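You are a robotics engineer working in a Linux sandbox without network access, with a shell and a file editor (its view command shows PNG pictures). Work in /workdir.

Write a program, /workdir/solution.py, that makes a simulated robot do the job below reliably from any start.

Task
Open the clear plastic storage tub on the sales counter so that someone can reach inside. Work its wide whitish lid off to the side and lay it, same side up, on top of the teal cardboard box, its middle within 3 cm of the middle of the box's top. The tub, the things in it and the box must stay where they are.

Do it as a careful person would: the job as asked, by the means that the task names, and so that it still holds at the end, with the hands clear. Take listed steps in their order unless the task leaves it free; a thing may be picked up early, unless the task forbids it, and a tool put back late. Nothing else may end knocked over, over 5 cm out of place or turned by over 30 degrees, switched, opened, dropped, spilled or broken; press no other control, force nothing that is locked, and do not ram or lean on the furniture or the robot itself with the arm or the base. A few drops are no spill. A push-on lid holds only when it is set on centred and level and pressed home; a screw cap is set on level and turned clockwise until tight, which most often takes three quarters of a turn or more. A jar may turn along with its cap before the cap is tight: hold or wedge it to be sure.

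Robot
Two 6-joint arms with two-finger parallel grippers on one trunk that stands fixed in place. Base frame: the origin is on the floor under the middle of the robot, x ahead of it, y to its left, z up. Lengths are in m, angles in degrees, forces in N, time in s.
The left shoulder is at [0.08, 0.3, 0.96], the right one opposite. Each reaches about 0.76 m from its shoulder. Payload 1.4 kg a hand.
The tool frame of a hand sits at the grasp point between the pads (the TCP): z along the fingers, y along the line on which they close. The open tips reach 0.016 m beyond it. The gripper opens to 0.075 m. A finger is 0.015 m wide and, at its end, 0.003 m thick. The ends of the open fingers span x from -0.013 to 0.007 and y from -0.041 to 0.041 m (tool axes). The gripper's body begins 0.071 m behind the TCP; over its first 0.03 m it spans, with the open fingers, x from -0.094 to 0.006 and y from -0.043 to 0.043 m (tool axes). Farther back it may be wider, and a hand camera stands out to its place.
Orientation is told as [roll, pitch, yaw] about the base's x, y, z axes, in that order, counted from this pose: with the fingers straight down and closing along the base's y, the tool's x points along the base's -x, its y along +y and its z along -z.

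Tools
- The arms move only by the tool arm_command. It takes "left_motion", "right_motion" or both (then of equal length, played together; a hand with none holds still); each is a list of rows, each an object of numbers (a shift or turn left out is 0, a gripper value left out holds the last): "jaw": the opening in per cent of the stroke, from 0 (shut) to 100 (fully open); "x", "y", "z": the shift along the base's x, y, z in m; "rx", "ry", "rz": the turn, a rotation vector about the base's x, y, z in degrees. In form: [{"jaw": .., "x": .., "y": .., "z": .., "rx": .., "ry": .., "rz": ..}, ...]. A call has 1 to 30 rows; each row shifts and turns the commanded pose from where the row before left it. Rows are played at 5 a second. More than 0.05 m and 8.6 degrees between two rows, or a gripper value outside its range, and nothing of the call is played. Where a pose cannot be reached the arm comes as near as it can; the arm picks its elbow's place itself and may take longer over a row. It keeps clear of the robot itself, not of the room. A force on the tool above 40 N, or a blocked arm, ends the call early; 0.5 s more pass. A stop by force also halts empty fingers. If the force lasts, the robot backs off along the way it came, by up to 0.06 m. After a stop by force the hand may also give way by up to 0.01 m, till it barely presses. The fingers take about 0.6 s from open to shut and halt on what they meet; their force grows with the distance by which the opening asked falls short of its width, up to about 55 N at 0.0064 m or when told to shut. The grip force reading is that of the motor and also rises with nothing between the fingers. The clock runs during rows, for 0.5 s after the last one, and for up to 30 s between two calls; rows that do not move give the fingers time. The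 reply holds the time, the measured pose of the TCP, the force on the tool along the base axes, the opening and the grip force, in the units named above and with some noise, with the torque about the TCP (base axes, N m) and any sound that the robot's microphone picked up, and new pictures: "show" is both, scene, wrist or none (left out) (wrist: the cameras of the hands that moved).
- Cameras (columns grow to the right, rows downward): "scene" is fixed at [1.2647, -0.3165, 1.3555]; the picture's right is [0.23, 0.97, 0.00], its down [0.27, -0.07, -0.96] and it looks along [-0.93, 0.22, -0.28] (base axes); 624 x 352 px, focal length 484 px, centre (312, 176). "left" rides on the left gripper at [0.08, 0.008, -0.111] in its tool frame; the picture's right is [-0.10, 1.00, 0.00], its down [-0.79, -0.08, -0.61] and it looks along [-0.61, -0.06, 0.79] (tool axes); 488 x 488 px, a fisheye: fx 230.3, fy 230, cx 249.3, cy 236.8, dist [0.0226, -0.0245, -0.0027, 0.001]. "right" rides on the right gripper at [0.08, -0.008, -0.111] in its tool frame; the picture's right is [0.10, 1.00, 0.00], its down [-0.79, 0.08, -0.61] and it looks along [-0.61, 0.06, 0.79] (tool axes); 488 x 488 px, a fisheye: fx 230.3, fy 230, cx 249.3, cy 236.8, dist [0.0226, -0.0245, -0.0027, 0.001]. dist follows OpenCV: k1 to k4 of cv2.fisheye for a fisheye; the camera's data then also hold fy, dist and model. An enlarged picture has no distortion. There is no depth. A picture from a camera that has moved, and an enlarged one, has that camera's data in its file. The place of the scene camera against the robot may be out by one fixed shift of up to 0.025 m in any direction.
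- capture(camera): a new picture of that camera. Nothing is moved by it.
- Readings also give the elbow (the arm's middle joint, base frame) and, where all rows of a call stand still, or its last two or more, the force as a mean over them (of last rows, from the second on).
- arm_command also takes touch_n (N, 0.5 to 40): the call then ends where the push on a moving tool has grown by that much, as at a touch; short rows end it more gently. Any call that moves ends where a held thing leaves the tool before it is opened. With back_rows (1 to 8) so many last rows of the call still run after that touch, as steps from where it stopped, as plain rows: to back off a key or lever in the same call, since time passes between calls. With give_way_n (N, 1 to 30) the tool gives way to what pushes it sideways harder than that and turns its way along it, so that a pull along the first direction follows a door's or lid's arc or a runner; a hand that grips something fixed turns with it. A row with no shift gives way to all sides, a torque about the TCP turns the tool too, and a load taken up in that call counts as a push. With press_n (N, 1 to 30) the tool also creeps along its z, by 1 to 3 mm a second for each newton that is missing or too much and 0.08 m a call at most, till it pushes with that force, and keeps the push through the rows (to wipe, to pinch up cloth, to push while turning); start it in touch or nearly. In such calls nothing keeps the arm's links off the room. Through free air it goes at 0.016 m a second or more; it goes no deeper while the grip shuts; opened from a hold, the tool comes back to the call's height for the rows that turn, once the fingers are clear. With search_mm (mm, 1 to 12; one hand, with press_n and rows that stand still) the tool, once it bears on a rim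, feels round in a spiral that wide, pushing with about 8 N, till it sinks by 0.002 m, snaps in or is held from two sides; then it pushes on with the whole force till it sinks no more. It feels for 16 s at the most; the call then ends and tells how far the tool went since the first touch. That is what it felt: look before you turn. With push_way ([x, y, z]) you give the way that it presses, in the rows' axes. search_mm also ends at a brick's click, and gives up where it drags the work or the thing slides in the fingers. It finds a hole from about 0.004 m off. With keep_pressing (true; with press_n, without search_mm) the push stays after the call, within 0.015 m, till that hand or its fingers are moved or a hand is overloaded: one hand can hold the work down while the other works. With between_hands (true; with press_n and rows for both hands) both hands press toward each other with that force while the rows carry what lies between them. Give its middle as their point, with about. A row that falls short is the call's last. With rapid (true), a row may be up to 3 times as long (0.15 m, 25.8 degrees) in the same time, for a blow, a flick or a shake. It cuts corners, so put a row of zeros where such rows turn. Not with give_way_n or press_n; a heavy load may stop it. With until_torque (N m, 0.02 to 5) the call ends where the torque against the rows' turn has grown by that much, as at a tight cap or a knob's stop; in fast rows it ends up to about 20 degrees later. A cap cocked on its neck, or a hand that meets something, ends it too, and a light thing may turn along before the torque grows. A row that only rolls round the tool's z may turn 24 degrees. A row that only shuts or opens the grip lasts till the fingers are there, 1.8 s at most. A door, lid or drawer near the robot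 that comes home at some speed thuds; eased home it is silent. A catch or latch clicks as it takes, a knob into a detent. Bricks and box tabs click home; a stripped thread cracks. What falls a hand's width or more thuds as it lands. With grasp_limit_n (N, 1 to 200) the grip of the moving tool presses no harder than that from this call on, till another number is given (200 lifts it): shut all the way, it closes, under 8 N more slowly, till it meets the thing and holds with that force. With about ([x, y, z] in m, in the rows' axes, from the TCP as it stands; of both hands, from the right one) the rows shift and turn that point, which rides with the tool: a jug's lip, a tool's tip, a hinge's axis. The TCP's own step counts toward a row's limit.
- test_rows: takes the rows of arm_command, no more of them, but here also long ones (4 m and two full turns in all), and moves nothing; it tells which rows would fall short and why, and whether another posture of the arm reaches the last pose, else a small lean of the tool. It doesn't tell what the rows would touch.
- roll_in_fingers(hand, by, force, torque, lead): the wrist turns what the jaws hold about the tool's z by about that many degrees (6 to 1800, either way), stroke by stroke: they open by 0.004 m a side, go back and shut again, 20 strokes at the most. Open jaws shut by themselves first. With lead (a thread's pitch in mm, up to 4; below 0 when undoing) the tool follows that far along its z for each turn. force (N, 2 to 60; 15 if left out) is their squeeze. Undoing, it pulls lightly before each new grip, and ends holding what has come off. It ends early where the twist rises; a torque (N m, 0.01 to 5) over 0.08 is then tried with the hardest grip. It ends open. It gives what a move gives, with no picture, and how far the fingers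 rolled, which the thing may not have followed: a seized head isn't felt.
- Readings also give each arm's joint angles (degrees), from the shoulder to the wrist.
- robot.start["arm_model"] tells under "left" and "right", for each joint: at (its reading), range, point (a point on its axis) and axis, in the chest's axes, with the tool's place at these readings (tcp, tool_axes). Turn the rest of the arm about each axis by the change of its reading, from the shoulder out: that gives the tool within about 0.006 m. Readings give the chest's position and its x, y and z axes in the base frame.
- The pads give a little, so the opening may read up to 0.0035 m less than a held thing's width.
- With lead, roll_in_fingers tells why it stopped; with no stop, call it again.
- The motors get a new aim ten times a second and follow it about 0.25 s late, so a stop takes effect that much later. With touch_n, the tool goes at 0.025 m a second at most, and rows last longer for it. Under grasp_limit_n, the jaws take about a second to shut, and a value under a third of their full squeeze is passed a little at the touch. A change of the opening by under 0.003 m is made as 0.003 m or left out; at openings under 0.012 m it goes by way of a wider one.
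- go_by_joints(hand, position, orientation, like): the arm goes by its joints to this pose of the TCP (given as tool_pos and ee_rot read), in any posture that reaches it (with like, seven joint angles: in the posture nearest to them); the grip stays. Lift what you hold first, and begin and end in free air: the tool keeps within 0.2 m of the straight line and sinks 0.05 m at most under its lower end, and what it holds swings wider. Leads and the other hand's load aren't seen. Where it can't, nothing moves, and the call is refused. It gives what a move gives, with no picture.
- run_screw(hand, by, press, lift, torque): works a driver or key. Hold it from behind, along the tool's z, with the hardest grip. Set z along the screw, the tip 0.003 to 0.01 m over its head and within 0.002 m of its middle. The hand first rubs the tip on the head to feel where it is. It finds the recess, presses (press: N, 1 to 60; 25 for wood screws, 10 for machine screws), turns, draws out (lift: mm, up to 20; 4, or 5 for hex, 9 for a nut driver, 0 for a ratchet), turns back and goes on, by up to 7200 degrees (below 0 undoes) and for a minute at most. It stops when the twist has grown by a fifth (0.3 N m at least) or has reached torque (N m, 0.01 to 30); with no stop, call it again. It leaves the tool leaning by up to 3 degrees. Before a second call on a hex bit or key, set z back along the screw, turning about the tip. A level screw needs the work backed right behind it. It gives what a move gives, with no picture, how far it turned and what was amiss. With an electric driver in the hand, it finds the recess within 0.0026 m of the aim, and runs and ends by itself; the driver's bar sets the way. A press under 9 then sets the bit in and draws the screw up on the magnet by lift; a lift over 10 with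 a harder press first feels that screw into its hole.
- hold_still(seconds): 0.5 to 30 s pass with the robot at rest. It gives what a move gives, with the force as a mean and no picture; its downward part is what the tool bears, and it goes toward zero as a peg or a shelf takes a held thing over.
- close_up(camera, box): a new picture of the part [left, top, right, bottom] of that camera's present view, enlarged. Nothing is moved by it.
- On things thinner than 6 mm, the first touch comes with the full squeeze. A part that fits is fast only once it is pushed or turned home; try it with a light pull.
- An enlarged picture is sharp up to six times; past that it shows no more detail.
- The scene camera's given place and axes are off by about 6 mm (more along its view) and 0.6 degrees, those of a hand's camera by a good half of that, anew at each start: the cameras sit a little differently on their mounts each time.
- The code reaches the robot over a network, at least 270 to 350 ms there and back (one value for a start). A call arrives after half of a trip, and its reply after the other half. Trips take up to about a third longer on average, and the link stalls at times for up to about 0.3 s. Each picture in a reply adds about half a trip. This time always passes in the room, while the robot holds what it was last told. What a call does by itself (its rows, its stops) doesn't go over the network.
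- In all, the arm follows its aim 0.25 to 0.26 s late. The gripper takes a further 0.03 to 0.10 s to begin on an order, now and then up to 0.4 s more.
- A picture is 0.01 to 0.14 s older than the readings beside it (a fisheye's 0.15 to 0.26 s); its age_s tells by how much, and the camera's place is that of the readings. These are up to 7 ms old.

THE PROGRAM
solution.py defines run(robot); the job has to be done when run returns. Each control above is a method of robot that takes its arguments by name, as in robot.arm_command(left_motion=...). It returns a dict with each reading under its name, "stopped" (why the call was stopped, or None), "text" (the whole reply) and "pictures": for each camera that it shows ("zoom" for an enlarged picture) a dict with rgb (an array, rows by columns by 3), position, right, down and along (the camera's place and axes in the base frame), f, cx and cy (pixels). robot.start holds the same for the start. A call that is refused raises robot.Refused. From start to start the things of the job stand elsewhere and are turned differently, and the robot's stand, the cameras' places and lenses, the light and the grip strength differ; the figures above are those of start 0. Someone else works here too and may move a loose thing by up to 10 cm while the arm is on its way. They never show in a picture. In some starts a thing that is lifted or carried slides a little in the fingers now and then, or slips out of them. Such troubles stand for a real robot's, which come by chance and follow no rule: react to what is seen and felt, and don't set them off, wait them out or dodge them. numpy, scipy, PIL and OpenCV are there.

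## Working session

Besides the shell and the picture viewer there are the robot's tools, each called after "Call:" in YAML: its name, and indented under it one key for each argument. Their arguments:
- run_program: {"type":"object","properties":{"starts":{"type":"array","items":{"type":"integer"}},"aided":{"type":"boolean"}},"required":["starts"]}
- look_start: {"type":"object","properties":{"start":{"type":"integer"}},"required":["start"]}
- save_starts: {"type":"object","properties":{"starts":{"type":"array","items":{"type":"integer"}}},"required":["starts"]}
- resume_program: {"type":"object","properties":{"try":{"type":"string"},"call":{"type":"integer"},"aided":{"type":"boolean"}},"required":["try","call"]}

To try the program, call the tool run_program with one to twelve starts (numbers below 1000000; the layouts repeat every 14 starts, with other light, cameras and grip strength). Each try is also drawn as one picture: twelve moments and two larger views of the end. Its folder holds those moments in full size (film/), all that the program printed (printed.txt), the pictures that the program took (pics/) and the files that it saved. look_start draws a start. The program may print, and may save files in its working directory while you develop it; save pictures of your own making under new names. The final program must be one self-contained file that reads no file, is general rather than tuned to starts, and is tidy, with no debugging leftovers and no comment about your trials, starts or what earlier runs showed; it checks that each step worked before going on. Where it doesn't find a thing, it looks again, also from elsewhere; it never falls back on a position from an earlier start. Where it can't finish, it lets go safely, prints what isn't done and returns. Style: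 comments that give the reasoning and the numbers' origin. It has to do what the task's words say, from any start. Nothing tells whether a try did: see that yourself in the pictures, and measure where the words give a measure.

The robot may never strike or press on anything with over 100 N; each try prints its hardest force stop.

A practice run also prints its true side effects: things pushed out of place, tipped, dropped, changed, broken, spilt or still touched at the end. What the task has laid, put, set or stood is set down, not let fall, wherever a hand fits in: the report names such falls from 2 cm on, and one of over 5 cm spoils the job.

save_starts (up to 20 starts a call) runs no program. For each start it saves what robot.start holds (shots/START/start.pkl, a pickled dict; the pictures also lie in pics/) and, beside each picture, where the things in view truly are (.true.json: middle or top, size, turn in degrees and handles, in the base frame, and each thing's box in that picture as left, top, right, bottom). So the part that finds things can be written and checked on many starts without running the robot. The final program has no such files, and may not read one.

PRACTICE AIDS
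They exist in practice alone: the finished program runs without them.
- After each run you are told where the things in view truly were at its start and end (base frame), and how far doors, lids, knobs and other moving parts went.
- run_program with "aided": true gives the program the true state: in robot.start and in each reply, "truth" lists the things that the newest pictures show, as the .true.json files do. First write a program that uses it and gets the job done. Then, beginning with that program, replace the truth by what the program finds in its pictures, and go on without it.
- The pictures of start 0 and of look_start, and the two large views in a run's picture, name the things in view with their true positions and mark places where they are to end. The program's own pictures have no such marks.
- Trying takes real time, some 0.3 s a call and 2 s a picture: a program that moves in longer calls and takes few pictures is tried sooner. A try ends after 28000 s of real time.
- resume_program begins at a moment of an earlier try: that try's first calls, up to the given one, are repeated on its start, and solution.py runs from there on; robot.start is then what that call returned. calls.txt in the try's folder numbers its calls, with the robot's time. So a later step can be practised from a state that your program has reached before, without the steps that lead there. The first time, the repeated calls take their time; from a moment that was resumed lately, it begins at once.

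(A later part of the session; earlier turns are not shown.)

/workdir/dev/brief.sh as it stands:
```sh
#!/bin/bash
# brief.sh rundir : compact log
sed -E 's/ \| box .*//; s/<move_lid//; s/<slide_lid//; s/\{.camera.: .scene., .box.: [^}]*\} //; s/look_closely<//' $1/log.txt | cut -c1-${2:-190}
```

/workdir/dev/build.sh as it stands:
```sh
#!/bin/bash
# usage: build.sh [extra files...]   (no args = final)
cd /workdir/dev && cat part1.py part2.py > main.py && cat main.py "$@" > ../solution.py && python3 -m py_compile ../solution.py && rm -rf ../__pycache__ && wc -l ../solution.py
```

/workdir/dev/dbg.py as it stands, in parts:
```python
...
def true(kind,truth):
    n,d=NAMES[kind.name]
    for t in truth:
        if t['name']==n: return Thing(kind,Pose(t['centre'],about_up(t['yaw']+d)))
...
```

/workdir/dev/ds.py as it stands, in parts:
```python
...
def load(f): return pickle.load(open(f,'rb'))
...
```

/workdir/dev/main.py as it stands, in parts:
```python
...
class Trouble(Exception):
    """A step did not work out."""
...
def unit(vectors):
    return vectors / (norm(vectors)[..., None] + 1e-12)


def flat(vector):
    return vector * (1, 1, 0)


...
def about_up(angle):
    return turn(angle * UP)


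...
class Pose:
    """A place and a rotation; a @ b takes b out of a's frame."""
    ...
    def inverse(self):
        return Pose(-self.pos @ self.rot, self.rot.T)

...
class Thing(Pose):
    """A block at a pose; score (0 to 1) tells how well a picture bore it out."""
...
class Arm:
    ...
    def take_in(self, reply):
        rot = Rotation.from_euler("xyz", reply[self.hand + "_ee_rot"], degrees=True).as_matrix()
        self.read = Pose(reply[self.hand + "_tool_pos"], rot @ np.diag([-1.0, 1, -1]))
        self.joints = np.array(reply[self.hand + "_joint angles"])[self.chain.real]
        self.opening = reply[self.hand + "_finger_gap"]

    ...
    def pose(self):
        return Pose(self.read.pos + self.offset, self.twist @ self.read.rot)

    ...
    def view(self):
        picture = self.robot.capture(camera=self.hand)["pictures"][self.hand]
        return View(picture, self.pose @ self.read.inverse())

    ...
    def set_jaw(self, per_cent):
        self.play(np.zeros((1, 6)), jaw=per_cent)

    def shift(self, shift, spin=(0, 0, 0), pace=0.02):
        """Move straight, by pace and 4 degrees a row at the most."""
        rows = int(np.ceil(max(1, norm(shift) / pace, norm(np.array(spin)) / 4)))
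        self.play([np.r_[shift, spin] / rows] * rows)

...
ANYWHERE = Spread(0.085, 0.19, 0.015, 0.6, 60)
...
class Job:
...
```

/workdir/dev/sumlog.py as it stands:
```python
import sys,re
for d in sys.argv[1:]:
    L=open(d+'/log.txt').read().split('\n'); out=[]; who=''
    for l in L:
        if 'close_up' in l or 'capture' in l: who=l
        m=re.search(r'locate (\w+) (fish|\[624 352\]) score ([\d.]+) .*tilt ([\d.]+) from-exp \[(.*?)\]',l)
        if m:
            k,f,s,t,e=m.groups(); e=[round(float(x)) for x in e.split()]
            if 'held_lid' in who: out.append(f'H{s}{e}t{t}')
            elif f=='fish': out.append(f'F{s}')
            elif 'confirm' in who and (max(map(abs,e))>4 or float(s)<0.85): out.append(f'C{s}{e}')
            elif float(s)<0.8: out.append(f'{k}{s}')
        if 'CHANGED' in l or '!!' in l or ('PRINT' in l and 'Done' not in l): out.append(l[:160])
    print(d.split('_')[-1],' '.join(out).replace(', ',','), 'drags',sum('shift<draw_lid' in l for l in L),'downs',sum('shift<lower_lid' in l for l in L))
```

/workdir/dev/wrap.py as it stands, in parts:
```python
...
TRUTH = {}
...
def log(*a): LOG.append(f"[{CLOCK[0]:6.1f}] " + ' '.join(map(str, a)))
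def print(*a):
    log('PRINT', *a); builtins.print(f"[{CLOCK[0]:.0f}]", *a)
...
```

Call:
run_program:
  starts: [1100,1101,1102,1103]

```text
start 1100: the program ran to its end; ended at 116 s after 66 calls; force stops 0; side effects: none; picture: runs/019_start1100/film.png
truly, at the start (base frame, m): storage tub lid middle [0.55, 0.15, 1.035], turned -90.0 degrees; quiz game box middle [0.567, -0.215, 0.975], turned -56.0 degrees; calculator middle [0.385, 0.41, 0.93], turned -85.0 degrees; clear storage tub middle [0.55, 0.15, 0.975], turned -90.0 degrees; bandana middle [0.481, -0.691, 0.92], its own corners [[0.336, -0.544, 0.921], [0.333, -0.825, 0.921], [0.617, -0.833, 0.921], [0.62, -0.551, 0.921]], 100% lying open; till cash drawer middle [0.345, 0.7, 0.956], slid to 0.0 (shut 0.0, open 0.3)
truly, at the end (base frame, m): storage tub lid middle [0.56, -0.219, 1.035], turned -100.0 degrees; quiz game box middle [0.567, -0.215, 0.975], turned -56.0 degrees; calculator middle [0.385, 0.41, 0.93], turned -85.0 degrees; wooden block middle [0.533, 0.188, 0.979], turned -92.0 degrees; wooden block middle [0.531, 0.157, 0.979], turned -92.0 degrees; desk sign middle [0.592, 0.167, 0.988], turned -95.0 degrees; clear storage tub middle [0.55, 0.15, 0.975], turned -90.0 degrees; bandana middle [0.481, -0.691, 0.92], its own corners [[0.336, -0.544, 0.921], [0.333, -0.825, 0.921], [0.617, -0.833, 0.921], [0.62, -0.551, 0.921]], 100% lying open
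truly, parts that move: till cash drawer slides from 0 (shut) to 300 (open) mm: 0 at the start, 0 to 0 on the way, 0 at the end; till cash key slides from 0 (shut) to 2 (open) mm: -0 at the start, -0 to -0 on the way, -0 at the end; till void key slides from 0 (shut) to 2 (open) mm: -0 at the start, -0 to -0 on the way, -0 at the end
[113] Done: the lid lies on the box, 8 mm from its middle.

start 1101: the program ran to its end; ended at 107 s after 67 calls; force stops 0; side effects: none; picture: runs/019_start1101/film.png
truly, at the start (base frame, m): storage tub lid middle [0.55, 0.15, 1.035], turned -90.0 degrees; quiz game box middle [0.537, -0.113, 0.975], turned 43.0 degrees; calculator middle [0.45, 0.366, 0.93], turned -85.0 degrees; clear storage tub middle [0.55, 0.15, 0.975], turned -90.0 degrees; bandana middle [0.481, -0.691, 0.92], its own corners [[0.336, -0.544, 0.921], [0.333, -0.825, 0.921], [0.617, -0.833, 0.921], [0.62, -0.551, 0.921]], 100% lying open; till cash drawer middle [0.345, 0.7, 0.956], slid to 0.0 (shut 0.0, open 0.3)
truly, at the end (base frame, m): storage tub lid middle [0.529, -0.117, 1.035], turned -95.0 degrees; quiz game box middle [0.537, -0.113, 0.975], turned 43.0 degrees; calculator middle [0.45, 0.366, 0.93], turned -85.0 degrees; wooden block middle [0.533, 0.188, 0.979], turned -92.0 degrees; wooden block middle [0.531, 0.157, 0.979], turned -92.0 degrees; desk sign middle [0.592, 0.167, 0.988], turned -95.0 degrees; bandana middle [0.481, -0.691, 0.92], its own corners [[0.336, -0.544, 0.921], [0.333, -0.825, 0.921], [0.617, -0.833, 0.921], [0.62, -0.551, 0.921]], 100% lying open; card stack middle [0.55, 0.17, 0.945], turned -90.0 degrees; clear storage tub middle [0.55, 0.15, 0.975], turned -90.0 degrees
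truly, parts that move: till cash drawer slides from 0 (shut) to 300 (open) mm: 0 at the start, 0 to 0 on the way, 0 at the end
[104] Done: the lid lies on the box, 6 mm from its middle.

start 1102: the program ran to its end; ended at 110 s after 68 calls; force stops 0; side effects: none; picture: runs/019_start1102/film.png
truly, at the start (base frame, m): storage tub lid middle [0.55, 0.15, 1.035], turned -90.0 degrees; quiz game box middle [0.569, -0.18, 0.975], turned 51.0 degrees; calculator middle [0.377, 0.41, 0.93], turned -85.0 degrees; clear storage tub middle [0.55, 0.15, 0.975], turned -90.0 degrees; bandana middle [0.481, -0.691, 0.92], its own corners [[0.336, -0.544, 0.921], [0.333, -0.825, 0.921], [0.617, -0.833, 0.921], [0.62, -0.551, 0.921]], 100% lying open; till cash drawer middle [0.345, 0.7, 0.956], slid to 0.0 (shut 0.0, open 0.3)
truly, at the end (base frame, m): storage tub lid middle [0.57, -0.18, 1.035], turned -85.0 degrees; quiz game box middle [0.569, -0.18, 0.975], turned 51.0 degrees; calculator middle [0.377, 0.41, 0.93], turned -85.0 degrees; wooden block middle [0.533, 0.188, 0.979], turned -92.0 degrees; wooden block middle [0.531, 0.157, 0.979], turned -92.0 degrees; desk sign middle [0.592, 0.167, 0.988], turned -95.0 degrees; card stack middle [0.55, 0.17, 0.945], turned -90.0 degrees; clear storage tub middle [0.55, 0.15, 0.975], turned -90.0 degrees; bandana middle [0.481, -0.691, 0.92], its own corners [[0.336, -0.544, 0.921], [0.333, -0.825, 0.921], [0.617, -0.833, 0.921], [0.62, -0.551, 0.921]], 100% lying open
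truly, parts that move: till cash drawer slides from 0 (shut) to 300 (open) mm: 0 at the start, 0 to 0 on the way, 0 at the end; till cash key slides from 0 (shut) to 2 (open) mm: -0 at the start, -0 to -0 on the way, -0 at the end
[107] Done: the lid lies on the box, 1 mm from its middle.

start 1103: the program ran to its end; ended at 110 s after 66 calls; force stops 0; side effects: none; picture: runs/019_start1103/film.png
truly, at the start (base frame, m): storage tub lid middle [0.55, 0.15, 1.035], turned -90.0 degrees; quiz game box middle [0.445, -0.103, 0.975], turned -93.0 degrees; calculator middle [0.39, 0.41, 0.93], turned -85.0 degrees; till void key middle [0.366, 0.581, 1.096], slid to -0.0 (shut 0.0, open 0.002); clear storage tub middle [0.55, 0.15, 0.975], turned -90.0 degrees; bandana middle [0.481, -0.691, 0.92], its own corners [[0.336, -0.544, 0.921], [0.333, -0.825, 0.921], [0.617, -0.833, 0.921], [0.62, -0.551, 0.921]], 100% lying open; till cash drawer middle [0.345, 0.7, 0.956], slid to 0.0 (shut 0.0, open 0.3)
truly, at the end (base frame, m): storage tub lid middle [0.435, -0.105, 1.035], turned -70.0 degrees; quiz game box middle [0.445, -0.103, 0.975], turned -93.0 degrees; till void key middle [0.366, 0.581, 1.096], slid to -0.0 (shut 0.0, open 0.002); calculator middle [0.39, 0.41, 0.93], turned -85.0 degrees; wooden block middle [0.533, 0.188, 0.979], turned -92.0 degrees; wooden block middle [0.531, 0.157, 0.979], turned -92.0 degrees; desk sign middle [0.592, 0.167, 0.988], turned -95.0 degrees; card stack middle [0.55, 0.17, 0.945], turned -90.0 degrees; clear storage tub middle [0.55, 0.15, 0.975], turned -90.0 degrees; bandana middle [0.481, -0.691, 0.92], its own corners [[0.336, -0.544, 0.921], [0.333, -0.825, 0.921], [0.617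, -0.833, 0.921], [0.62, -0.551, 0.921]], 100% lying open
truly, parts that move: till void key slides from 0 (shut) to 2 (open) mm: -0 at the start, -0 to -0 on the way, -0 at the end; till cash drawer slides from 0 (shut) to 300 (open) mm: 0 at the start, 0 to 0 on the way, 0 at the end; till cash key slides from 0 (shut) to 2 (open) mm: -0 at the start, -0 to -0 on the way, -0 at the end
[107] Done: the lid lies on the box, 13 mm from its middle.
```

View /workdir/runs/019_start1103/film.png

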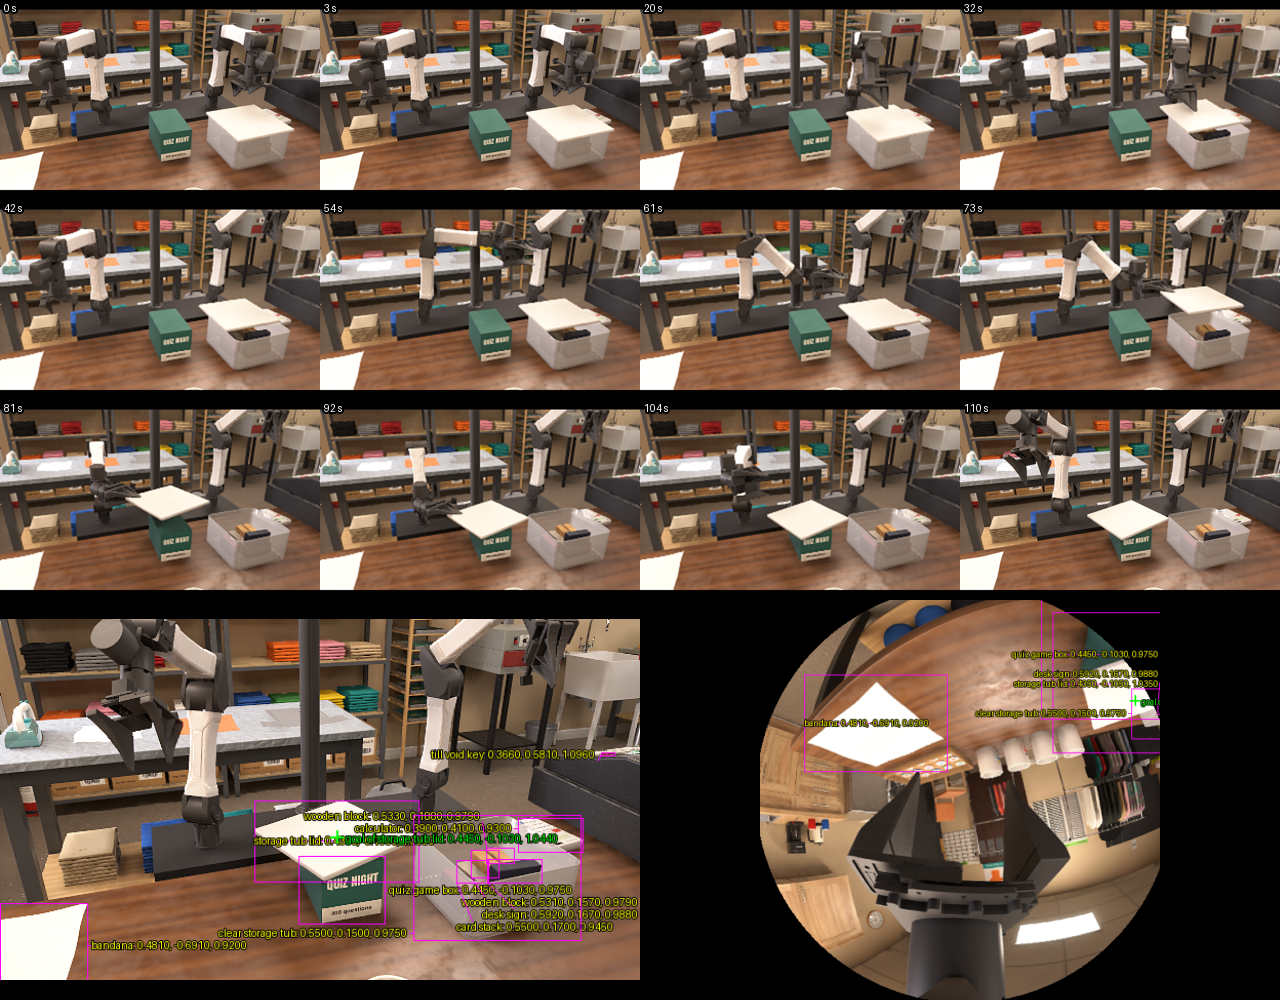

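```bash
cd /workdir; python3 dev/sumlog.py runs/019*; dev/brief.sh runs/019_start1103 170
```

```text
start1100 F0.91 F0.93 H0.99[2,0,0]t1.2 H0.98[1,1,-2]t1.9 H0.99[0,0,-1]t1.0 H0.98[-1,1,1]t2.5 drags 2 downs 4
start1101 F0.95 F0.92 H0.96[0,-1,-6]t1.0 H0.98[6,1,6]t2.1 C0.83[-1,0,0] H0.98[6,3,0]t0.6 C0.77[2,1,1] H0.99[-5,-4,-1]t1.9 C0.81[2,1,2] drags 2 downs 3
start1102 F0.90 F0.97 H0.99[-3,2,0]t1.1 H0.98[-1,-4,0]t1.3 H0.98[0,3,-1]t0.1 H0.99[-1,1,1]t2.5 C0.84[-1,0,-1] box0.78 drags 2 downs 5
start1103 F0.91 F0.95 H0.98[4,-4,2]t1.3 H0.99[0,-2,-1]t1.0 H0.99[0,0,1]t0.7 H0.96[-5,1,0]t2.1 drags 3 downs 3
[   0.0] capture {'camera': 'scene'} new_scene<look_widely<search<look_around 
[   0.0]    locate box [624 352] score 0.91 pos [ 0.4223 -0.0937  0.9845] yaw -92.9 tilt 0.4 from-exp [-127.7  -93.7    9.5]  (1.1s)
[   0.0] close_up look_widely<search<look_around 
[   0.0]    locate box [624 352] score 0.97 pos [ 0.4235 -0.0943  0.9852] yaw -93.1 tilt 0.4 from-exp [ 1.3 -0.6  0.8]  (1.0s)
[   0.0] capture {'camera': 'scene'} new_scene<look_widely<search<look_around 
[   0.0]    locate lid [624 352] score 0.91 pos [0.5348 0.1521 1.0499] yaw -0.0 tilt 0.2 from-exp [-15.2 152.1  14.4]  (1.8s)
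[   0.0] close_up look_widely<search<look_around 
[   0.0]    locate lid [624 352] score 0.92 pos [0.5311 0.1572 1.0471] yaw -0.1 tilt 0.4 from-exp [-3.8  5.  -2.8]  (1.1s)
[  11.5] l swing<stand_by<hover<align_from n10 d[ 74.  68. 247.] jaw None -> [0.3805, 0.3705, 1.2779] [-0.3, -64.5, -19.3] F [-1.6, -3.3, -5.7] gap 0.075 
[  14.9] l swing<hover<align_from n13 d[  93. -196. -111.] jaw 0 -> [0.4708, 0.1743, 1.1725] [39.9, -0.9, -107.5] F [2.9, -1.3, 4.0] gap 0.0 
[  14.9] capture {'camera': 'left'} view<align_from 
[  14.9] close_up still_there<confirm_lid<align_from 
[  14.9]    locate lid [624 352] score 0.92 pos [0.5308 0.1576 1.0468] yaw -0.1 tilt 0.4 from-exp [-0.3  0.4 -0.2]  (0.6s)
[  14.9]    locate lid fish score 0.91 pos [0.5566 0.1389 1.0406] yaw -0.7 tilt 2.3 from-exp [ 25.5 -18.2  -6.5]  (0.9s)
[  14.9]    correct left [-20.3  14.4  10.7] [1.2 2.4 0.7]
[  19.6] l shift<line<settle n6 d[ 64. -29. -72.] jaw None -> [0.5349, 0.1447, 1.0987] [34.6, -0.2, -107.5] F [-8.2, 4.8, -6.1] gap 0.0 
[  19.6] close_up still_there<confirm_lid 
[  19.6]    locate lid [624 352] score 0.89 pos [0.5308 0.1576 1.0468] yaw -0.2 tilt 0.4 from-exp [-0.3  0.4 -0.2]  (0.6s)
[  22.1] l shift<line n3 d[  0.   1. -28.] jaw None -> [0.538, 0.1442, 1.0653] [33.7, -0.2, -107.7] F [5.8, -3.8, 3.3] gap 0.0 
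[  23.2] l shift<line n1 d[-3.  1. -2.] jaw None -> [0.5356, 0.1455, 1.0625] [34.5, -0.3, -107.7] F [6.0, -2.3, 3.0] gap 0.0 
[  24.6] l shift<press_down n3 d[ -4.   1. -12.] jaw None -> [0.5345, 0.1457, 1.0608] [36.4, -0.5, -107.7] F [4.0, -1.5, 4.7] gap 0.0 
[  26.1] l shift<press_down n3 d[ -4.   1. -12.] jaw None -> [0.5337, 0.1453, 1.0602] [38.6, -0.7, -107.8] F [4.2, -1.9, 5.6] gap 0.0 
[  28.9] l shift<draw_lid n10 d[-58.   0.   0.] jaw None -> [0.4809, 0.1464, 1.0601] [39.2, -0.1, -107.6] F [3.5, -1.1, 4.4] gap 0.0 
[  28.9] close_up draw_lid 
[  28.9]    locate lid [624 352] score 0.92 pos [0.4803 0.1608 1.0472] yaw -0.1 tilt 0.5 from-exp [-24.4   3.    0.2]  (0.8s)
[  31.6] l shift<draw_lid n2 d[-7. -4.  0.] jaw None -> [0.4745, 0.1442, 1.0601] [39.3, -0.1, -107.2] F [4.2, -1.7, 3.2] gap 0.0 
[  31.6] close_up draw_lid 
[  31.6]    locate lid [624 352] score 0.93 pos [0.4788 0.158  1.0487] yaw 0.2 tilt 0.5 from-exp [ 1.6 -1.7  1.4]  (0.7s)
[  33.9] l shift<draw_lid n1 d[-6. -1.  0.] jaw None -> [0.469, 0.1424, 1.0601] [39.3, -0.2, -107.3] F [4.0, -1.6, 3.9] gap 0.0 
[  33.9] close_up draw_lid 
[  33.9]    locate lid [624 352] score 0.91 pos [0.4703 0.158  1.0472] yaw -0.2 tilt 0.5 from-exp [-5.7  0.9 -1.5]  (0.7s)
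[  36.8] l shift n4 d[13. -1. 31.] jaw None -> [0.4673, 0.1435, 1.077] [35.7, -0.2, -107.6] F [-4.9, 3.2, -4.0] gap 0.0 
[  38.2] l shift n3 d[ 0.  0. 50.] jaw None -> [0.4674, 0.1442, 1.1266] [35.7, -0.2, -107.6] F [-6.6, 2.7, -6.2] gap 0.0 
[  42.0] l swing<stand_by n14 d[-87. 226. 154.] jaw None -> [0.3818, 0.3697, 1.2769] [0.0, -64.8, -19.9] F [-0.9, -2.4, -4.7] gap 0.0 
[  42.0] close_up still_there<look_around 
[  42.0]    locate lid [624 352] score 0.91 pos [0.4659 0.1592 1.0478] yaw -0.6 tilt 0.4 from-exp [-4.4  1.2  0.7]  (0.7s)
[  42.0] close_up still_there<look_at_box<look_around 
[  42.0]    locate box [624 352] score 0.97 pos [ 0.4238 -0.0944  0.9854] yaw -93.0 tilt 0.4 from-exp [ 0.2 -0.1  0.1]  (0.7s)
[  42.0] capture {'camera': 'scene'} new_scene<look_at_tub<look_at_tub<look_around 
[  42.0]    tub [0.5311 0.1572 0.9866] -0.1 
[  48.9] r swing<stand_by<hover<align_from<take_lid n7 d[ 63.  61. 127.] jaw None -> [0.2981, -0.4015, 1.1565] [15.2, -36.5, -35.2] F [-1.7, 0.9, -5.9] gap 0.075 
[  53.6] r swing<hover<align_from<take_lid n19 d[ 45. 516.  52.] jaw 70 -> [0.3449, 0.1145, 1.2117] [80.3, -0.5, -81.1] F [-2.4, -6.5, -3.2] gap 0.053 
[  53.6] capture {'camera': 'right'} view<align_from<take_lid 
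[  53.6] close_up still_there<confirm_lid<align_from<take_lid 
[  53.6]    locate lid [624 352] score 0.92 pos [0.466  0.1591 1.0477] yaw -0.6 tilt 0.5 from-exp [ 0.2 -0.1 -0.1]  (0.6s)
[  53.6]    locate lid fish score 0.95 pos [0.4942 0.1399 1.0276] yaw -0.1 tilt 1.9 from-exp [ 28.3 -19.3 -20.2]  (0.9s)
[  53.6]    correct right [-29.9  14.4  18.2] [ 2.  -0.4 -0.5]
[  53.6] close_up still_there<look_at_box<take_lid 
[  53.6]    locate box [624 352] score 0.96 pos [ 0.4235 -0.0944  0.9853] yaw -93.0 tilt 0.5 from-exp [-0.2  0.  -0.1]  (0.6s)
[  61.1] r shift<line<take_lid n7 d[  -2.  -37. -117.] jaw None -> [0.3425, 0.0804, 1.1001] [90.0, -0.6, -80.5] F [0.5, 0.7, 2.3] gap 0.053 
[  61.1] close_up still_there<look_at_box<confirm_box<take_lid 
[  61.1]    locate box [624 352] score 0.97 pos [ 0.4238 -0.0944  0.9854] yaw -93.0 tilt 0.5 from-exp [ 0.3 -0.1  0.1]  (0.6s)
[  63.9] r shift<line<settle<take_lid n4 d[  1.  -3. -70.] jaw None -> [0.3431, 0.0771, 1.0292] [88.9, -2.3, -80.1] F [-0.3, -0.1, 2.0] gap 0.053 
[  63.9] close_up still_there<confirm_lid<take_lid 
[  63.9]    locate lid [624 352] score 0.92 pos [0.466  0.1591 1.0478] yaw -0.6 tilt 0.4 from-exp [ 0.1 -0.1 -0. ]  (0.6s)
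[  67.0] r shift<line<settle<take_lid n6 d[69. 12.  0.] jaw None -> [0.4107, 0.0862, 1.0277] [89.5, -2.1, -80.2] F [-2.9, -3.1, 1.3] gap 0.053 
[  68.3] r set_jaw<take_lid n1 d[0. 0. 0.] jaw 30 -> [0.4113, 0.0868, 1.0272] [89.5, -2.1, -80.3] F [-2.1, -3.5, 0.2] gap 0.023 
[  69.5] r set_jaw<take_lid n1 d[0. 0. 0.] jaw 0 -> [0.4113, 0.0869, 1.0275] [89.6, -2.1, -80.3] F [-1.7, -2.5, 0.6] gap 0.0104 
[  71.8] r shift<line<settle<lift_lid n7 d[ 0.  0. 65.] jaw None -> [0.4136, 0.0886, 1.0727] [87.8, -4.1, -80.2] F [-0.8, 0.0, -2.8] gap 0.0104 
[  73.2] r shift<line<settle<lift_lid n3 d[-2. -2. 20.] jaw None -> [0.4124, 0.0862, 1.0892] [88.9, -3.1, -80.3] F [0.1, -0.2, -5.9] gap 0.0104 
[  73.2] close_up look_at_held_lid<lift_lid 
[  73.2]    locate lid [624 352] score 0.98 pos [0.4712 0.1555 1.1096] yaw -0.8 tilt 1.3 from-exp [ 3.5 -3.6  2. ]  (0.8s)
[  73.2] close_up still_there<look_at_box 
[  73.2]    locate box [624 352] score 0.97 pos [ 0.4235 -0.0944  0.9852] yaw -93.0 tilt 0.5 from-exp [-0.3  0.1 -0.2]  (0.6s)
[  73.2] capture {'camera': 'scene'} new_scene<look_at_tub<look_at_tub 
[  73.2]    tub [0.5311 0.1572 0.9866] -0.1 
[  80.1] r shift<line<settle<set_lid_on_box n15 d[ -26. -285.    2.] jaw None -> [0.3854, -0.1972, 1.1071] [89.6, 0.6, -59.3] F [-0.9, 1.1, 1.7] gap 0.0104 
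[  81.2] r shift<line<settle<set_lid_on_box n1 d[  1.  -2. -16.] jaw None -> [0.3872, -0.2, 1.0962] [87.9, -1.4, -59.3] F [-0.6, 1.1, 1.4] gap 0.0104 
[  82.2] r shift<line<settle<set_lid_on_box n1 d[-0.  1. -5.] jaw None -> [0.3868, -0.1989, 1.0878] [87.2, -1.2, -59.4] F [0.9, -0.7, -1.4] gap 0.0104 
[  82.2] close_up look_at_held_lid<set_lid_on_box 
[  82.2]    locate lid [624 352] score 0.99 pos [ 0.4203 -0.1032  1.106 ] yaw 19.8 tilt 1.0 from-exp [-0.  -1.6 -1.4]  (0.8s)
[  82.2] close_up still_there<look_at_box<confirm_box<set_lid_on_box 
[  82.2]    locate box [624 352] score 0.93 pos [ 0.4245 -0.0946  0.9856] yaw -93.1 tilt 0.2 from-exp [ 1.  -0.2  0.4]  (0.6s)
[  85.9] r shift<line<settle<set_lid_on_box n2 d[  0.   2. -27.] jaw None -> [0.3865, -0.1988, 1.0606] [87.7, -1.3, -59.5] F [1.2, -0.8, 1.9] gap 0.0104 
[  85.9] close_up look_at_held_lid<set_lid_on_box 
[  85.9]    locate lid [624 352] score 0.99 pos [ 0.4199 -0.1029  1.0803] yaw 19.8 tilt 0.7 from-exp [-0.2  0.3  0.7]  (0.8s)
[  85.9] close_up still_there<look_at_box<confirm_box<set_lid_on_box 
[  85.9]    locate box [624 352] score 0.93 pos [ 0.424  -0.0944  0.9856] yaw -93.1 tilt 0.6 from-exp [ 0.4 -0.1  0.3]  (0.6s)
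[  89.9] r shift<line<lower_lid<set_lid_on_box n3 d[  0.   1. -24.] jaw None -> [0.3871, -0.1979, 1.0363] [88.4, -0.8, -59.7] F [0.2, -1.6, 2.8] gap 0.0104 
[  91.2] r shift<lower_lid<set_lid_on_box n2 d[ 0.  0. -6.] jaw None -> [0.3868, -0.1966, 1.0296] [88.3, -0.7, -59.8] F [0.1, -1.8, 2.2] gap 0.0104 
[  92.4] r shift<lower_lid<set_lid_on_box n2 d[ 0.  0. -6.] jaw None -> [0.3872, -0.1968, 1.0279] [89.0, -0.8, -59.8] F [0.8, 0.0, 2.9] gap 0.0104 
[  93.7] r shift<lower_lid<set_lid_on_box n2 d[ 0.  0. -6.] jaw None -> [0.3884, -0.1963, 1.0276] [90.1, -1.3, -59.7] F [-1.1, -1.7, 4.1] gap 0.0104 
[  93.7] close_up look_at_held_lid<set_lid_on_box 
[  93.7]    locate lid [624 352] score 0.96 pos [ 0.4169 -0.0995  1.0509] yaw 19.4 tilt 2.1 from-exp [-5.1  1.1 -0.4]  (0.8s)
[  93.7] close_up still_there<look_at_box<confirm_box<set_lid_on_box 
[  93.7]    locate box [624 352] score 0.93 pos [ 0.4244 -0.0945  0.9857] yaw -93.2 tilt 0.4 from-exp [ 0.8 -0.1  0.5]  (0.6s)
[  97.7] r set_jaw<let_go n1 d[0. 0. 0.] jaw 22 -> [0.3884, -0.1967, 1.0254] [89.7, -1.0, -59.7] F [0.3, 0.1, 1.9] gap 0.0163 
[  99.1] r set_jaw<let_go n1 d[0. 0. 0.] jaw 95 -> [0.3888, -0.1964, 1.0241] [89.6, -0.9, -59.7] F [-0.8, -0.5, 1.7] gap 0.0717 
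[ 100.2] r shift<line<let_go n1 d[-0.  0. 10.] jaw None -> [0.386, -0.1968, 1.0284] [89.6, -0.9, -59.8] F [-3.5, 1.1, 2.2] gap 0.0717 
[ 102.2] r shift<line<let_go n6 d[-58. -34.   5.] jaw None -> [0.3306, -0.2296, 1.0396] [90.6, -2.2, -59.8] F [5.6, 1.1, -0.2] gap 0.0717 
[ 104.1] r shift<let_go n5 d[ 0.  0. 98.] jaw None -> [0.3284, -0.2308, 1.1298] [89.9, -1.5, -59.8] F [0.6, 2.2, -4.6] gap 0.0717 
[ 107.3] r swing<stand_by n12 d[ -28. -169.   30.] jaw None -> [0.3016, -0.3985, 1.1629] [16.8, -37.2, -35.6] F [1.8, 1.0, -0.9] gap 0.0717 
[ 107.3] close_up still_there<look_around 
[ 107.3]    locate lid [624 352] score 0.95 pos [ 0.4104 -0.0965  1.045 ] yaw 19.6 tilt 0.7 from-exp [-6.4  3.  -0.7]  (0.6s)
[ 107.3] close_up still_there<look_at_box<look_around 
[ 107.3]    locate box [624 352] score 0.93 pos [ 0.4243 -0.0945  0.9857] yaw -93.2 tilt 0.4 from-exp [ 0.8 -0.1  0.5]  (0.7s)
[ 107.3] capture {'camera': 'scene'} new_scene<look_at_tub<look_at_tub<look_around 
[ 107.3]    tub [0.5311 0.1572 0.9866] -0.1 
[ 107.3] PRINT Done: the lid lies on the box, 13 mm from its middle.
```

```bash
cd /workdir; python3 - <<'E'
import json,glob
for s in range(14):
    fs=glob.glob(f'shots/{s}/pics/*scene*.true.json') or glob.glob(f'shots/{s}/**/*scene*.true.json',recursive=True)
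    t=json.load(open(fs[0]))
    t=t if isinstance(t,list) else t.get('things',t)
    d={x['name']:x for x in t}
    print(s,d['quiz game box']['centre'],d['quiz game box']['yaw'],d['storage tub lid']['centre'],d['storage tub lid']['yaw'])
E
```

```text
0 [0.584, -0.079, 0.975] 30.0 [0.55, 0.15, 1.035] -90.0
1 [0.571, -0.126, 0.975] -142.0 [0.55, 0.15, 1.035] -90.0
2 [0.626, -0.285, 0.975] 99.0 [0.6, 0.15, 1.035] -90.0
3 [0.556, -0.137, 0.975] 93.0 [0.55, 0.15, 1.035] -90.0
4 [0.597, -0.272, 0.975] -139.0 [0.6, 0.15, 1.035] -90.0
5 [0.603, -0.039, 0.975] -165.0 [0.6, 0.2, 1.035] -90.0
6 [0.609, -0.239, 0.975] 34.0 [0.55, 0.25, 1.035] -90.0
7 [0.517, -0.097, 0.975] 114.0 [0.6, 0.15, 1.035] -90.0
8 [0.567, -0.215, 0.975] -56.0 [0.55, 0.15, 1.035] -90.0
9 [0.537, -0.113, 0.975] 43.0 [0.55, 0.15, 1.035] -90.0
10 [0.569, -0.18, 0.975] 51.0 [0.55, 0.15, 1.035] -90.0
11 [0.445, -0.103, 0.975] -93.0 [0.55, 0.15, 1.035] -90.0
12 [0.587, -0.07, 0.975] 161.0 [0.55, 0.2, 1.035] -90.0
13 [0.608, -0.109, 0.975] 83.0 [0.55, 0.2, 1.035] -90.0
```

```bash
cd /workdir/dev; cat > faults.py <<'E'


# ======================= fault injection (development only, needs aided) =======================
BOXES = [(0.584,-0.079),(0.571,-0.126),(0.626,-0.285),(0.556,-0.137),(0.597,-0.272),(0.603,-0.039),(0.609,-0.239),(0.517,-0.097),(0.567,-0.215),(0.537,-0.113),(0.569,-0.18),(0.445,-0.103),(0.587,-0.07),(0.608,-0.109)]
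exec(open.__doc__ and '')
FAKE = {}   # kind name -> dict(shift, yaw, until=(method name, count), real)
EVENTS = {}  # (method, count) -> function(job)
COUNT = {}
BLIND = set()
_cands = Job.candidates
def candidates(s, view, expected, spread):
    k = expected.kind.name
    if k in BLIND and view.fisheye is None:
        return [Thing(expected.kind, expected, 0.1)]
    f = FAKE.get(k)
    if not f: return _cands(s, view, expected, spread)
    if 'real' not in f:
        out = _cands(s, view, expected, spread)
        if spread.y >= ANYWHERE.y: return out
        f['real'] = out[0]
        f['fake'] = Thing(expected.kind, Pose(out[0].pos + (*f['shift'], 0), about_up(f['yaw']) @ out[0].rot), 0.95)
        log('   FAKE', k, f['fake'].pos)
    if view.fisheye is not None:
        seen = _cands(s, view, f['real'], spread)[0]
        return [Thing(expected.kind, seen @ f['real'].inverse() @ f['fake'], seen.score)]
    return [f['fake']]
Job.candidates = candidates
def hook(name):
    orig = getattr(Job, name)
    def wrapped(s, *a, **k):
        COUNT[name] = COUNT.get(name, 0) + 1
        ev = EVENTS.get((name, COUNT[name])) or EVENTS.get((name, '*'))
        if ev:
            print('FAULT at', name, COUNT[name]); ev(s)
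        return orig(s, *a, **k)
    setattr(Job, name, wrapped)
for n in ('confirm_box', 'confirm_lid', 'look_around', 'look_at_held_lid', 'lower_lid', 'set_lid_on_box', 'lift_lid', 'let_go', 'look_at_box', 'check_hold', 'press_down'): hook(n)
_lt = Job.look_at_tub
def look_at_tub2(s):
    if 'lid' not in FAKE: _lt(s)
Job.look_at_tub = look_at_tub2
def fake(kind, shift, yaw, until):
    FAKE[kind] = dict(shift=shift, yaw=yaw); EVENTS[until] = lambda s: FAKE.pop(kind, None)
def loosen(per_cent, rows=1):
    def ev(s):
        z = dict(x=0, y=0, z=0)
        r = s.robot.arm_command(right_motion=[dict(z, jaw=per_cent)] * rows + [dict(z, jaw=0)] * 4); s.right.take_in(r)
    return ev
def drop(s):
    s.right.set_jaw(90); s.right.shift(-0.06 * unit(flat(s.right.pose.rot[:, 2])), pace=0.04); s.right.set_jaw(0)
def fail(s): raise Trouble('injected')
_run2 = _run
def _run(robot):
    c = TRUTH['quiz game box']['centre']
    layout = int(np.argmin([np.hypot(c[0] - x, c[1] - y) for x, y in BOXES]))
    scenario(layout)
    _run2(robot)
E
sed -i '/^exec(open/d' faults.py
cat > sc1.py <<'E'
def scenario(n):
    if n == 0: print('A box moved while carrying'); fake('box', (-0.03, -0.09), 20, ('confirm_box', 2))
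    if n == 1: print('B box moved while lowering'); fake('box', (0.0, -0.06), -15, ('confirm_box', 4))
    if n == 2: print('C box 3.5 cm off after release'); fake('box', (-0.035, 0.01), 0, ('look_around', 3))
    if n == 3: print('D tub moved on the way'); fake('lid', (0.04, 0.09), 15, ('confirm_lid', 1))
    if n == 4: print('E tub moved just before the touch'); fake('lid', (-0.07, 0.04), -10, ('confirm_lid', 2))
    if n == 5: print('F lid slides in the fingers'); EVENTS['set_lid_on_box', 1] = loosen(19, 3)
    if n == 6: print('I box hidden from the scene camera'); BLIND.add('box')
    if n == 7: print('J give up once'); EVENTS.update({('set_lid_on_box', k): fail for k in (1, 2, 3, 4)})
E
./build.sh wrap.py faults.py sc1.py
```

```text
1153 ../solution.py
```

Call:
run_program:
  starts: [140,141,142,143,144,145,146,147]
  aided: true

```text
start 140: the program ran to its end; ended at 117 s after 77 calls; force stops 0; side effects: none; picture: runs/020_start140/film.png
truly, at the start (base frame, m): storage tub lid middle [0.55, 0.15, 1.035], turned -90.0 degrees; quiz game box middle [0.584, -0.079, 0.975], turned 30.0 degrees; clear storage tub middle [0.55, 0.15, 0.975], turned -90.0 degrees; calculator middle [0.56, 0.41, 0.93], turned -85.0 degrees; bandana middle [0.481, -0.691, 0.92], its own corners [[0.336, -0.544, 0.921], [0.333, -0.825, 0.921], [0.617, -0.833, 0.921], [0.62, -0.551, 0.921]], 100% lying open; till cash drawer middle [0.345, 0.7, 0.956], slid to 0.0 (shut 0.0, open 0.3)
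truly, at the end (base frame, m): storage tub lid middle [0.586, -0.082, 1.035], turned -91.0 degrees; quiz game box middle [0.584, -0.079, 0.975], turned 30.0 degrees; wooden block middle [0.533, 0.188, 0.979], turned -92.0 degrees; calculator middle [0.56, 0.41, 0.93], turned -85.0 degrees; desk sign middle [0.592, 0.167, 0.988], turned -95.0 degrees; bandana middle [0.481, -0.691, 0.92], its own corners [[0.336, -0.544, 0.921], [0.333, -0.825, 0.921], [0.617, -0.833, 0.921], [0.62, -0.551, 0.921]], 100% lying open; clear storage tub middle [0.55, 0.15, 0.975], turned -90.0 degrees
truly, parts that move: till cash drawer slides from 0 (shut) to 300 (open) mm: 0 at the start, 0 to 0 on the way, 0 at the end; till void key slides from 0 (shut) to 2 (open) mm: -0 at the start, -0 to -0 on the way, -0 at the end; till cash key slides from 0 (shut) to 2 (open) mm: -0 at the start, -0 to -0 on the way, -0 at the end; till five key slides from 0 (shut) to 2 (open) mm: -0 at the start, -0 to -0 on the way, -0 at the end; till one key slides from 0 (shut) to 2 (open) mm: -0 at the start, -0 to -0 on the way, -0 at the end
[0] A box moved while carrying
[75] FAULT at confirm_box 2
[75] Trying again, as the box is no longer where it was.
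[114] Done: the lid lies on the box, 6 mm from its middle.

start 141: the program ran to its end; ended at 134 s after 86 calls; force stops 0; side effects: none; picture: runs/020_start141/film.png
truly, at the start (base frame, m): storage tub lid middle [0.55, 0.15, 1.035], turned -90.0 degrees; quiz game box middle [0.571, -0.126, 0.975], turned -142.0 degrees; calculator middle [0.355, 0.41, 0.93], turned -85.0 degrees; clear storage tub middle [0.55, 0.15, 0.975], turned -90.0 degrees; bandana middle [0.481, -0.691, 0.92], its own corners [[0.336, -0.544, 0.921], [0.333, -0.825, 0.921], [0.617, -0.833, 0.921], [0.62, -0.551, 0.921]], 100% lying open; till cash drawer middle [0.345, 0.7, 0.956], slid to 0.0 (shut 0.0, open 0.3)
truly, at the end (base frame, m): storage tub lid middle [0.57, -0.123, 1.035], turned -94.0 degrees; quiz game box middle [0.571, -0.126, 0.975], turned -142.0 degrees; calculator middle [0.355, 0.41, 0.93], turned -85.0 degrees; wooden block middle [0.533, 0.188, 0.979], turned -92.0 degrees; wooden block middle [0.531, 0.157, 0.979], turned -92.0 degrees; desk sign middle [0.592, 0.167, 0.988], turned -95.0 degrees; clear storage tub middle [0.55, 0.15, 0.975], turned -90.0 degrees; bandana middle [0.481, -0.691, 0.92], its own corners [[0.336, -0.544, 0.921], [0.333, -0.825, 0.921], [0.617, -0.833, 0.921], [0.62, -0.551, 0.921]], 100% lying open
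truly, parts that move: till cash drawer slides from 0 (shut) to 300 (open) mm: 0 at the start, 0 to 0 on the way, 0 at the end
[0] B box moved while lowering
[88] FAULT at confirm_box 4
[88] Trying again, as the box is no longer where it was.
[131] Done: the lid lies on the box, 2 mm from its middle.

start 142: the program ran to its end; ended at 178 s after 107 calls; force stops 0; side effects: none; picture: runs/020_start142/film.png
truly, at the start (base frame, m): storage tub lid middle [0.6, 0.15, 1.035], turned -90.0 degrees; quiz game box middle [0.626, -0.285, 0.975], turned 99.0 degrees; calculator middle [0.527, 0.41, 0.93], turned -85.0 degrees; till void key middle [0.416, 0.581, 1.096], slid to -0.0 (shut 0.0, open 0.002); clear storage tub middle [0.6, 0.15, 0.975], turned -90.0 degrees; bandana middle [0.531, -0.691, 0.92], its own corners [[0.386, -0.544, 0.921], [0.383, -0.825, 0.921], [0.667, -0.833, 0.921], [0.67, -0.551, 0.921]], 100% lying open; till cash drawer middle [0.395, 0.7, 0.956], slid to 0.0 (shut 0.0, open 0.3)
truly, at the end (base frame, m): storage tub lid middle [0.628, -0.286, 1.035], turned -101.0 degrees; quiz game box middle [0.626, -0.285, 0.975], turned 99.0 degrees; calculator middle [0.527, 0.41, 0.93], turned -85.0 degrees; wooden block middle [0.583, 0.188, 0.979], turned -92.0 degrees; wooden block middle [0.581, 0.157, 0.979], turned -92.0 degrees; bandana middle [0.531, -0.691, 0.92], its own corners [[0.386, -0.544, 0.921], [0.383, -0.825, 0.921], [0.667, -0.833, 0.921], [0.67, -0.551, 0.921]], 100% lying open
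truly, parts that move: till void key slides from 0 (shut) to 2 (open) mm: -0 at the start, -0 to -0 on the way, -0 at the end; till cash drawer slides from 0 (shut) to 300 (open) mm: 0 at the start, 0 to 0 on the way, 0 at the end
[0] C box 3.5 cm off after release
[110] FAULT at look_around 3
[174] Done: the lid lies on the box, 2 mm from its middle.

start 143: the program ran to its end; ended at 125 s after 74 calls; force stops 0; side effects: none; picture: runs/020_start143/film.png
truly, at the start (base frame, m): storage tub lid middle [0.55, 0.15, 1.035], turned -90.0 degrees; quiz game box middle [0.556, -0.137, 0.975], turned 93.0 degrees; calculator middle [0.49, 0.41, 0.93], turned -85.0 degrees; clear storage tub middle [0.55, 0.15, 0.975], turned -90.0 degrees; bandana middle [0.481, -0.691, 0.92], its own corners [[0.336, -0.544, 0.921], [0.333, -0.825, 0.921], [0.617, -0.833, 0.921], [0.62, -0.551, 0.921]], 100% lying open; till cash drawer middle [0.345, 0.7, 0.956], slid to 0.0 (shut 0.0, open 0.3)
truly, at the end (base frame, m): storage tub lid middle [0.558, -0.139, 1.035], turned -79.0 degrees; quiz game box middle [0.556, -0.137, 0.975], turned 93.0 degrees; calculator middle [0.49, 0.41, 0.93], turned -85.0 degrees; wooden block middle [0.533, 0.188, 0.979], turned -92.0 degrees; wooden block middle [0.531, 0.157, 0.979], turned -92.0 degrees; desk sign middle [0.592, 0.167, 0.988], turned -95.0 degrees; bandana middle [0.481, -0.691, 0.92], its own corners [[0.336, -0.544, 0.921], [0.333, -0.825, 0.921], [0.617, -0.833, 0.921], [0.62, -0.551, 0.921]], 100% lying open; clear storage tub middle [0.55, 0.15, 0.975], turned -90.0 degrees
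truly, parts that move: till cash drawer slides from 0 (shut) to 300 (open) mm: 0 at the start, 0 to 0 on the way, 0 at the end; till void key slides from 0 (shut) to 2 (open) mm: -0 at the start, -0 to -0 on the way, -0 at the end
[0] D tub moved on the way
[16] FAULT at confirm_lid 1
[20] Looking again, as the lid is no longer where it was.
[122] Done: the lid lies on the box, 4 mm from its middle.

start 144: the program ran to its end; ended at 131 s after 77 calls; force stops 0; side effects: none; picture: runs/020_start144/film.png
truly, at the start (base frame, m): storage tub lid middle [0.6, 0.15, 1.035], turned -90.0 degrees; quiz game box middle [0.597, -0.272, 0.975], turned -139.0 degrees; calculator middle [0.5, 0.38, 0.93], turned -85.0 degrees; till void key middle [0.416, 0.581, 1.096], slid to -0.0 (shut 0.0, open 0.002); clear storage tub middle [0.6, 0.15, 0.975], turned -90.0 degrees; bandana middle [0.531, -0.691, 0.92], its own corners [[0.386, -0.544, 0.921], [0.383, -0.825, 0.921], [0.667, -0.833, 0.921], [0.67, -0.551, 0.921]], 100% lying open; till cash drawer middle [0.395, 0.7, 0.956], slid to 0.0 (shut 0.0, open 0.3)
truly, at the end (base frame, m): storage tub lid middle [0.598, -0.272, 1.035], turned -95.0 degrees; quiz game box middle [0.597, -0.272, 0.975], turned -139.0 degrees; calculator middle [0.5, 0.38, 0.93], turned -85.0 degrees; wooden block middle [0.583, 0.188, 0.979], turned -92.0 degrees; wooden block middle [0.581, 0.157, 0.979], turned -92.0 degrees; desk sign middle [0.642, 0.167, 0.988], turned -95.0 degrees; clear storage tub middle [0.6, 0.15, 0.975], turned -90.0 degrees; bandana middle [0.531, -0.691, 0.92], its own corners [[0.386, -0.544, 0.921], [0.383, -0.825, 0.921], [0.667, -0.833, 0.921], [0.67, -0.551,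 0.921]], 100% lying open
truly, parts that move: till void key slides from 0 (shut) to 2 (open) mm: -0 at the start, -0 to -0 on the way, -0 at the end; till cash drawer slides from 0 (shut) to 300 (open) mm: 0 at the start, 0 to 0 on the way, 0 at the end; till cash key slides from 0 (shut) to 2 (open) mm: -0 at the start, -0 to -0 on the way, -0 at the end
[0] E tub moved just before the touch
[19] FAULT at confirm_lid 2
[24] Looking again, as the lid is no longer where it was.
[127] Done: the lid lies on the box, 3 mm from its middle.

start 145: the program ran to its end; ended at 116 s after 68 calls; force stops 0; side effects: none; picture: runs/020_start145/film.png
truly, at the start (base frame, m): storage tub lid middle [0.6, 0.2, 1.035], turned -90.0 degrees; quiz game box middle [0.603, -0.039, 0.975], turned -165.0 degrees; calculator middle [0.539, 0.46, 0.93], turned -85.0 degrees; clear storage tub middle [0.6, 0.2, 0.975], turned -90.0 degrees; bandana middle [0.531, -0.641, 0.92], its own corners [[0.386, -0.494, 0.921], [0.383, -0.775, 0.921], [0.667, -0.783, 0.921], [0.67, -0.501, 0.921]], 100% lying open
truly, at the end (base frame, m): storage tub lid middle [0.603, -0.042, 1.035], turned -93.0 degrees; quiz game box middle [0.603, -0.039, 0.975], turned -165.0 degrees; wooden block middle [0.583, 0.238, 0.979], turned -92.0 degrees; calculator middle [0.539, 0.46, 0.93], turned -85.0 degrees; wooden block middle [0.581, 0.207, 0.979], turned -92.0 degrees; bandana middle [0.531, -0.641, 0.92], its own corners [[0.386, -0.494, 0.921], [0.383, -0.775, 0.921], [0.667, -0.783, 0.921], [0.67, -0.501, 0.921]], 100% lying open; desk sign middle [0.642, 0.217, 0.988], turned -95.0 degrees; clear storage tub middle [0.6, 0.2, 0.975], turned -90.0 degrees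; card stack middle [0.6, 0.22, 0.945], turned -90.0 degrees
[0] F lid slides in the fingers
[73] FAULT at set_lid_on_box 1
[112] Done: the lid lies on the box, 2 mm from its middle.

start 146: the program ran to its end; ended at 301 s after 212 calls; force stops 0; side effects: none; picture: runs/020_start146/film.png
truly, at the start (base frame, m): storage tub lid middle [0.55, 0.25, 1.035], turned -90.0 degrees; quiz game box middle [0.609, -0.239, 0.975], turned 34.0 degrees; calculator middle [0.45, 0.439, 0.93], turned -85.0 degrees; clear storage tub middle [0.55, 0.25, 0.975], turned -90.0 degrees; bandana middle [0.481, -0.591, 0.92], its own corners [[0.336, -0.444, 0.921], [0.333, -0.725, 0.921], [0.617, -0.733, 0.921], [0.62, -0.451, 0.921]], 100% lying open
truly, at the end (base frame, m): storage tub lid middle [0.621, -0.254, 1.035], turned -95.0 degrees; quiz game box middle [0.609, -0.239, 0.975], turned 34.0 degrees; wooden block middle [0.533, 0.288, 0.979], turned -92.0 degrees; wooden block middle [0.531, 0.257, 0.979], turned -92.0 degrees; calculator middle [0.45, 0.439, 0.93], turned -85.0 degrees; bandana middle [0.481, -0.591, 0.92], its own corners [[0.336, -0.444, 0.921], [0.333, -0.725, 0.921], [0.617, -0.733, 0.921], [0.62, -0.451, 0.921]], 100% lying open; desk sign middle [0.592, 0.267, 0.988], turned -95.0 degrees; clear storage tub middle [0.55, 0.25, 0.975], turned -90.0 degrees; card stack middle [0.55, 0.27, 0.945], turned -90.0 degrees
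truly, parts that move: till void key slides from 0 (shut) to 2 (open) mm: -0 at the start, -0 to -0 on the way, -0 at the end; till cash key slides from 0 (shut) to 2 (open) mm: -0 at the start, -0 to -0 on the way, -0 at the end
[0] I box hidden from the scene camera
[115] Trying again, as the lid has not come down on the box's middle.
[137] Trying again, as the lid has not come down on the box's middle.
[158] Trying again, as the lid has not come down on the box's middle.
[178] Trying again, as the lid has not come down on the box's middle.
[299] Done: the lid lies on the box, 1 mm from its middle.

start 147: the program ran to its end; ended at 190 s after 111 calls; force stops 0; side effects: none; picture: runs/020_start147/film.png
truly, at the start (base frame, m): storage tub lid middle [0.6, 0.15, 1.035], turned -90.0 degrees; quiz game box middle [0.517, -0.097, 0.975], turned 114.0 degrees; calculator middle [0.457, 0.41, 0.93], turned -85.0 degrees; till void key middle [0.416, 0.581, 1.096], slid to -0.0 (shut 0.0, open 0.002); clear storage tub middle [0.6, 0.15, 0.975], turned -90.0 degrees; bandana middle [0.531, -0.691, 0.92], its own corners [[0.386, -0.544, 0.921], [0.383, -0.825, 0.921], [0.667, -0.833, 0.921], [0.67, -0.551, 0.921]], 100% lying open; till cash drawer middle [0.395, 0.7, 0.956], slid to 0.0 (shut 0.0, open 0.3)
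truly, at the end (base frame, m): storage tub lid middle [0.508, -0.094, 1.035], turned -101.0 degrees; quiz game box middle [0.517, -0.097, 0.975], turned 114.0 degrees; till void key middle [0.416, 0.581, 1.096], slid to -0.0 (shut 0.0, open 0.002); calculator middle [0.457, 0.41, 0.93], turned -85.0 degrees; wooden block middle [0.583, 0.188, 0.979], turned -92.0 degrees; wooden block middle [0.581, 0.157, 0.979], turned -92.0 degrees; desk sign middle [0.642, 0.167, 0.988], turned -95.0 degrees; bandana middle [0.531, -0.691, 0.92], its own corners [[0.386, -0.544, 0.921], [0.383, -0.825, 0.921], [0.667, -0.833, 0.921], [0.67, -0.551, 0.921]], 100% lying open; card stack middle [0.6, 0.17, 0.945], turned -90.0 degrees; clear storage tub middle [0.6, 0.15, 0.975], turned -90.0 degrees
truly, parts that move: till void key slides from 0 (shut) to 2 (open) mm: -0 at the start, -0 to -0 on the way, -0 at the end; till cash drawer slides from 0 (shut) to 300 (open) mm: 0 at the start, 0 to 0 on the way, 0 at the end
[0] J give up once
[76] FAULT at set_lid_on_box 1
[76] Trying again, as injected.
[80] FAULT at set_lid_on_box 2
[80] Trying again, as injected.
[84] FAULT at set_lid_on_box 3
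[84] Trying again, as injected.
[88] FAULT at set_lid_on_box 4
[88] Trying again, as injected.
[187] Done: the lid lies on the box, 7 mm from its middle.
```

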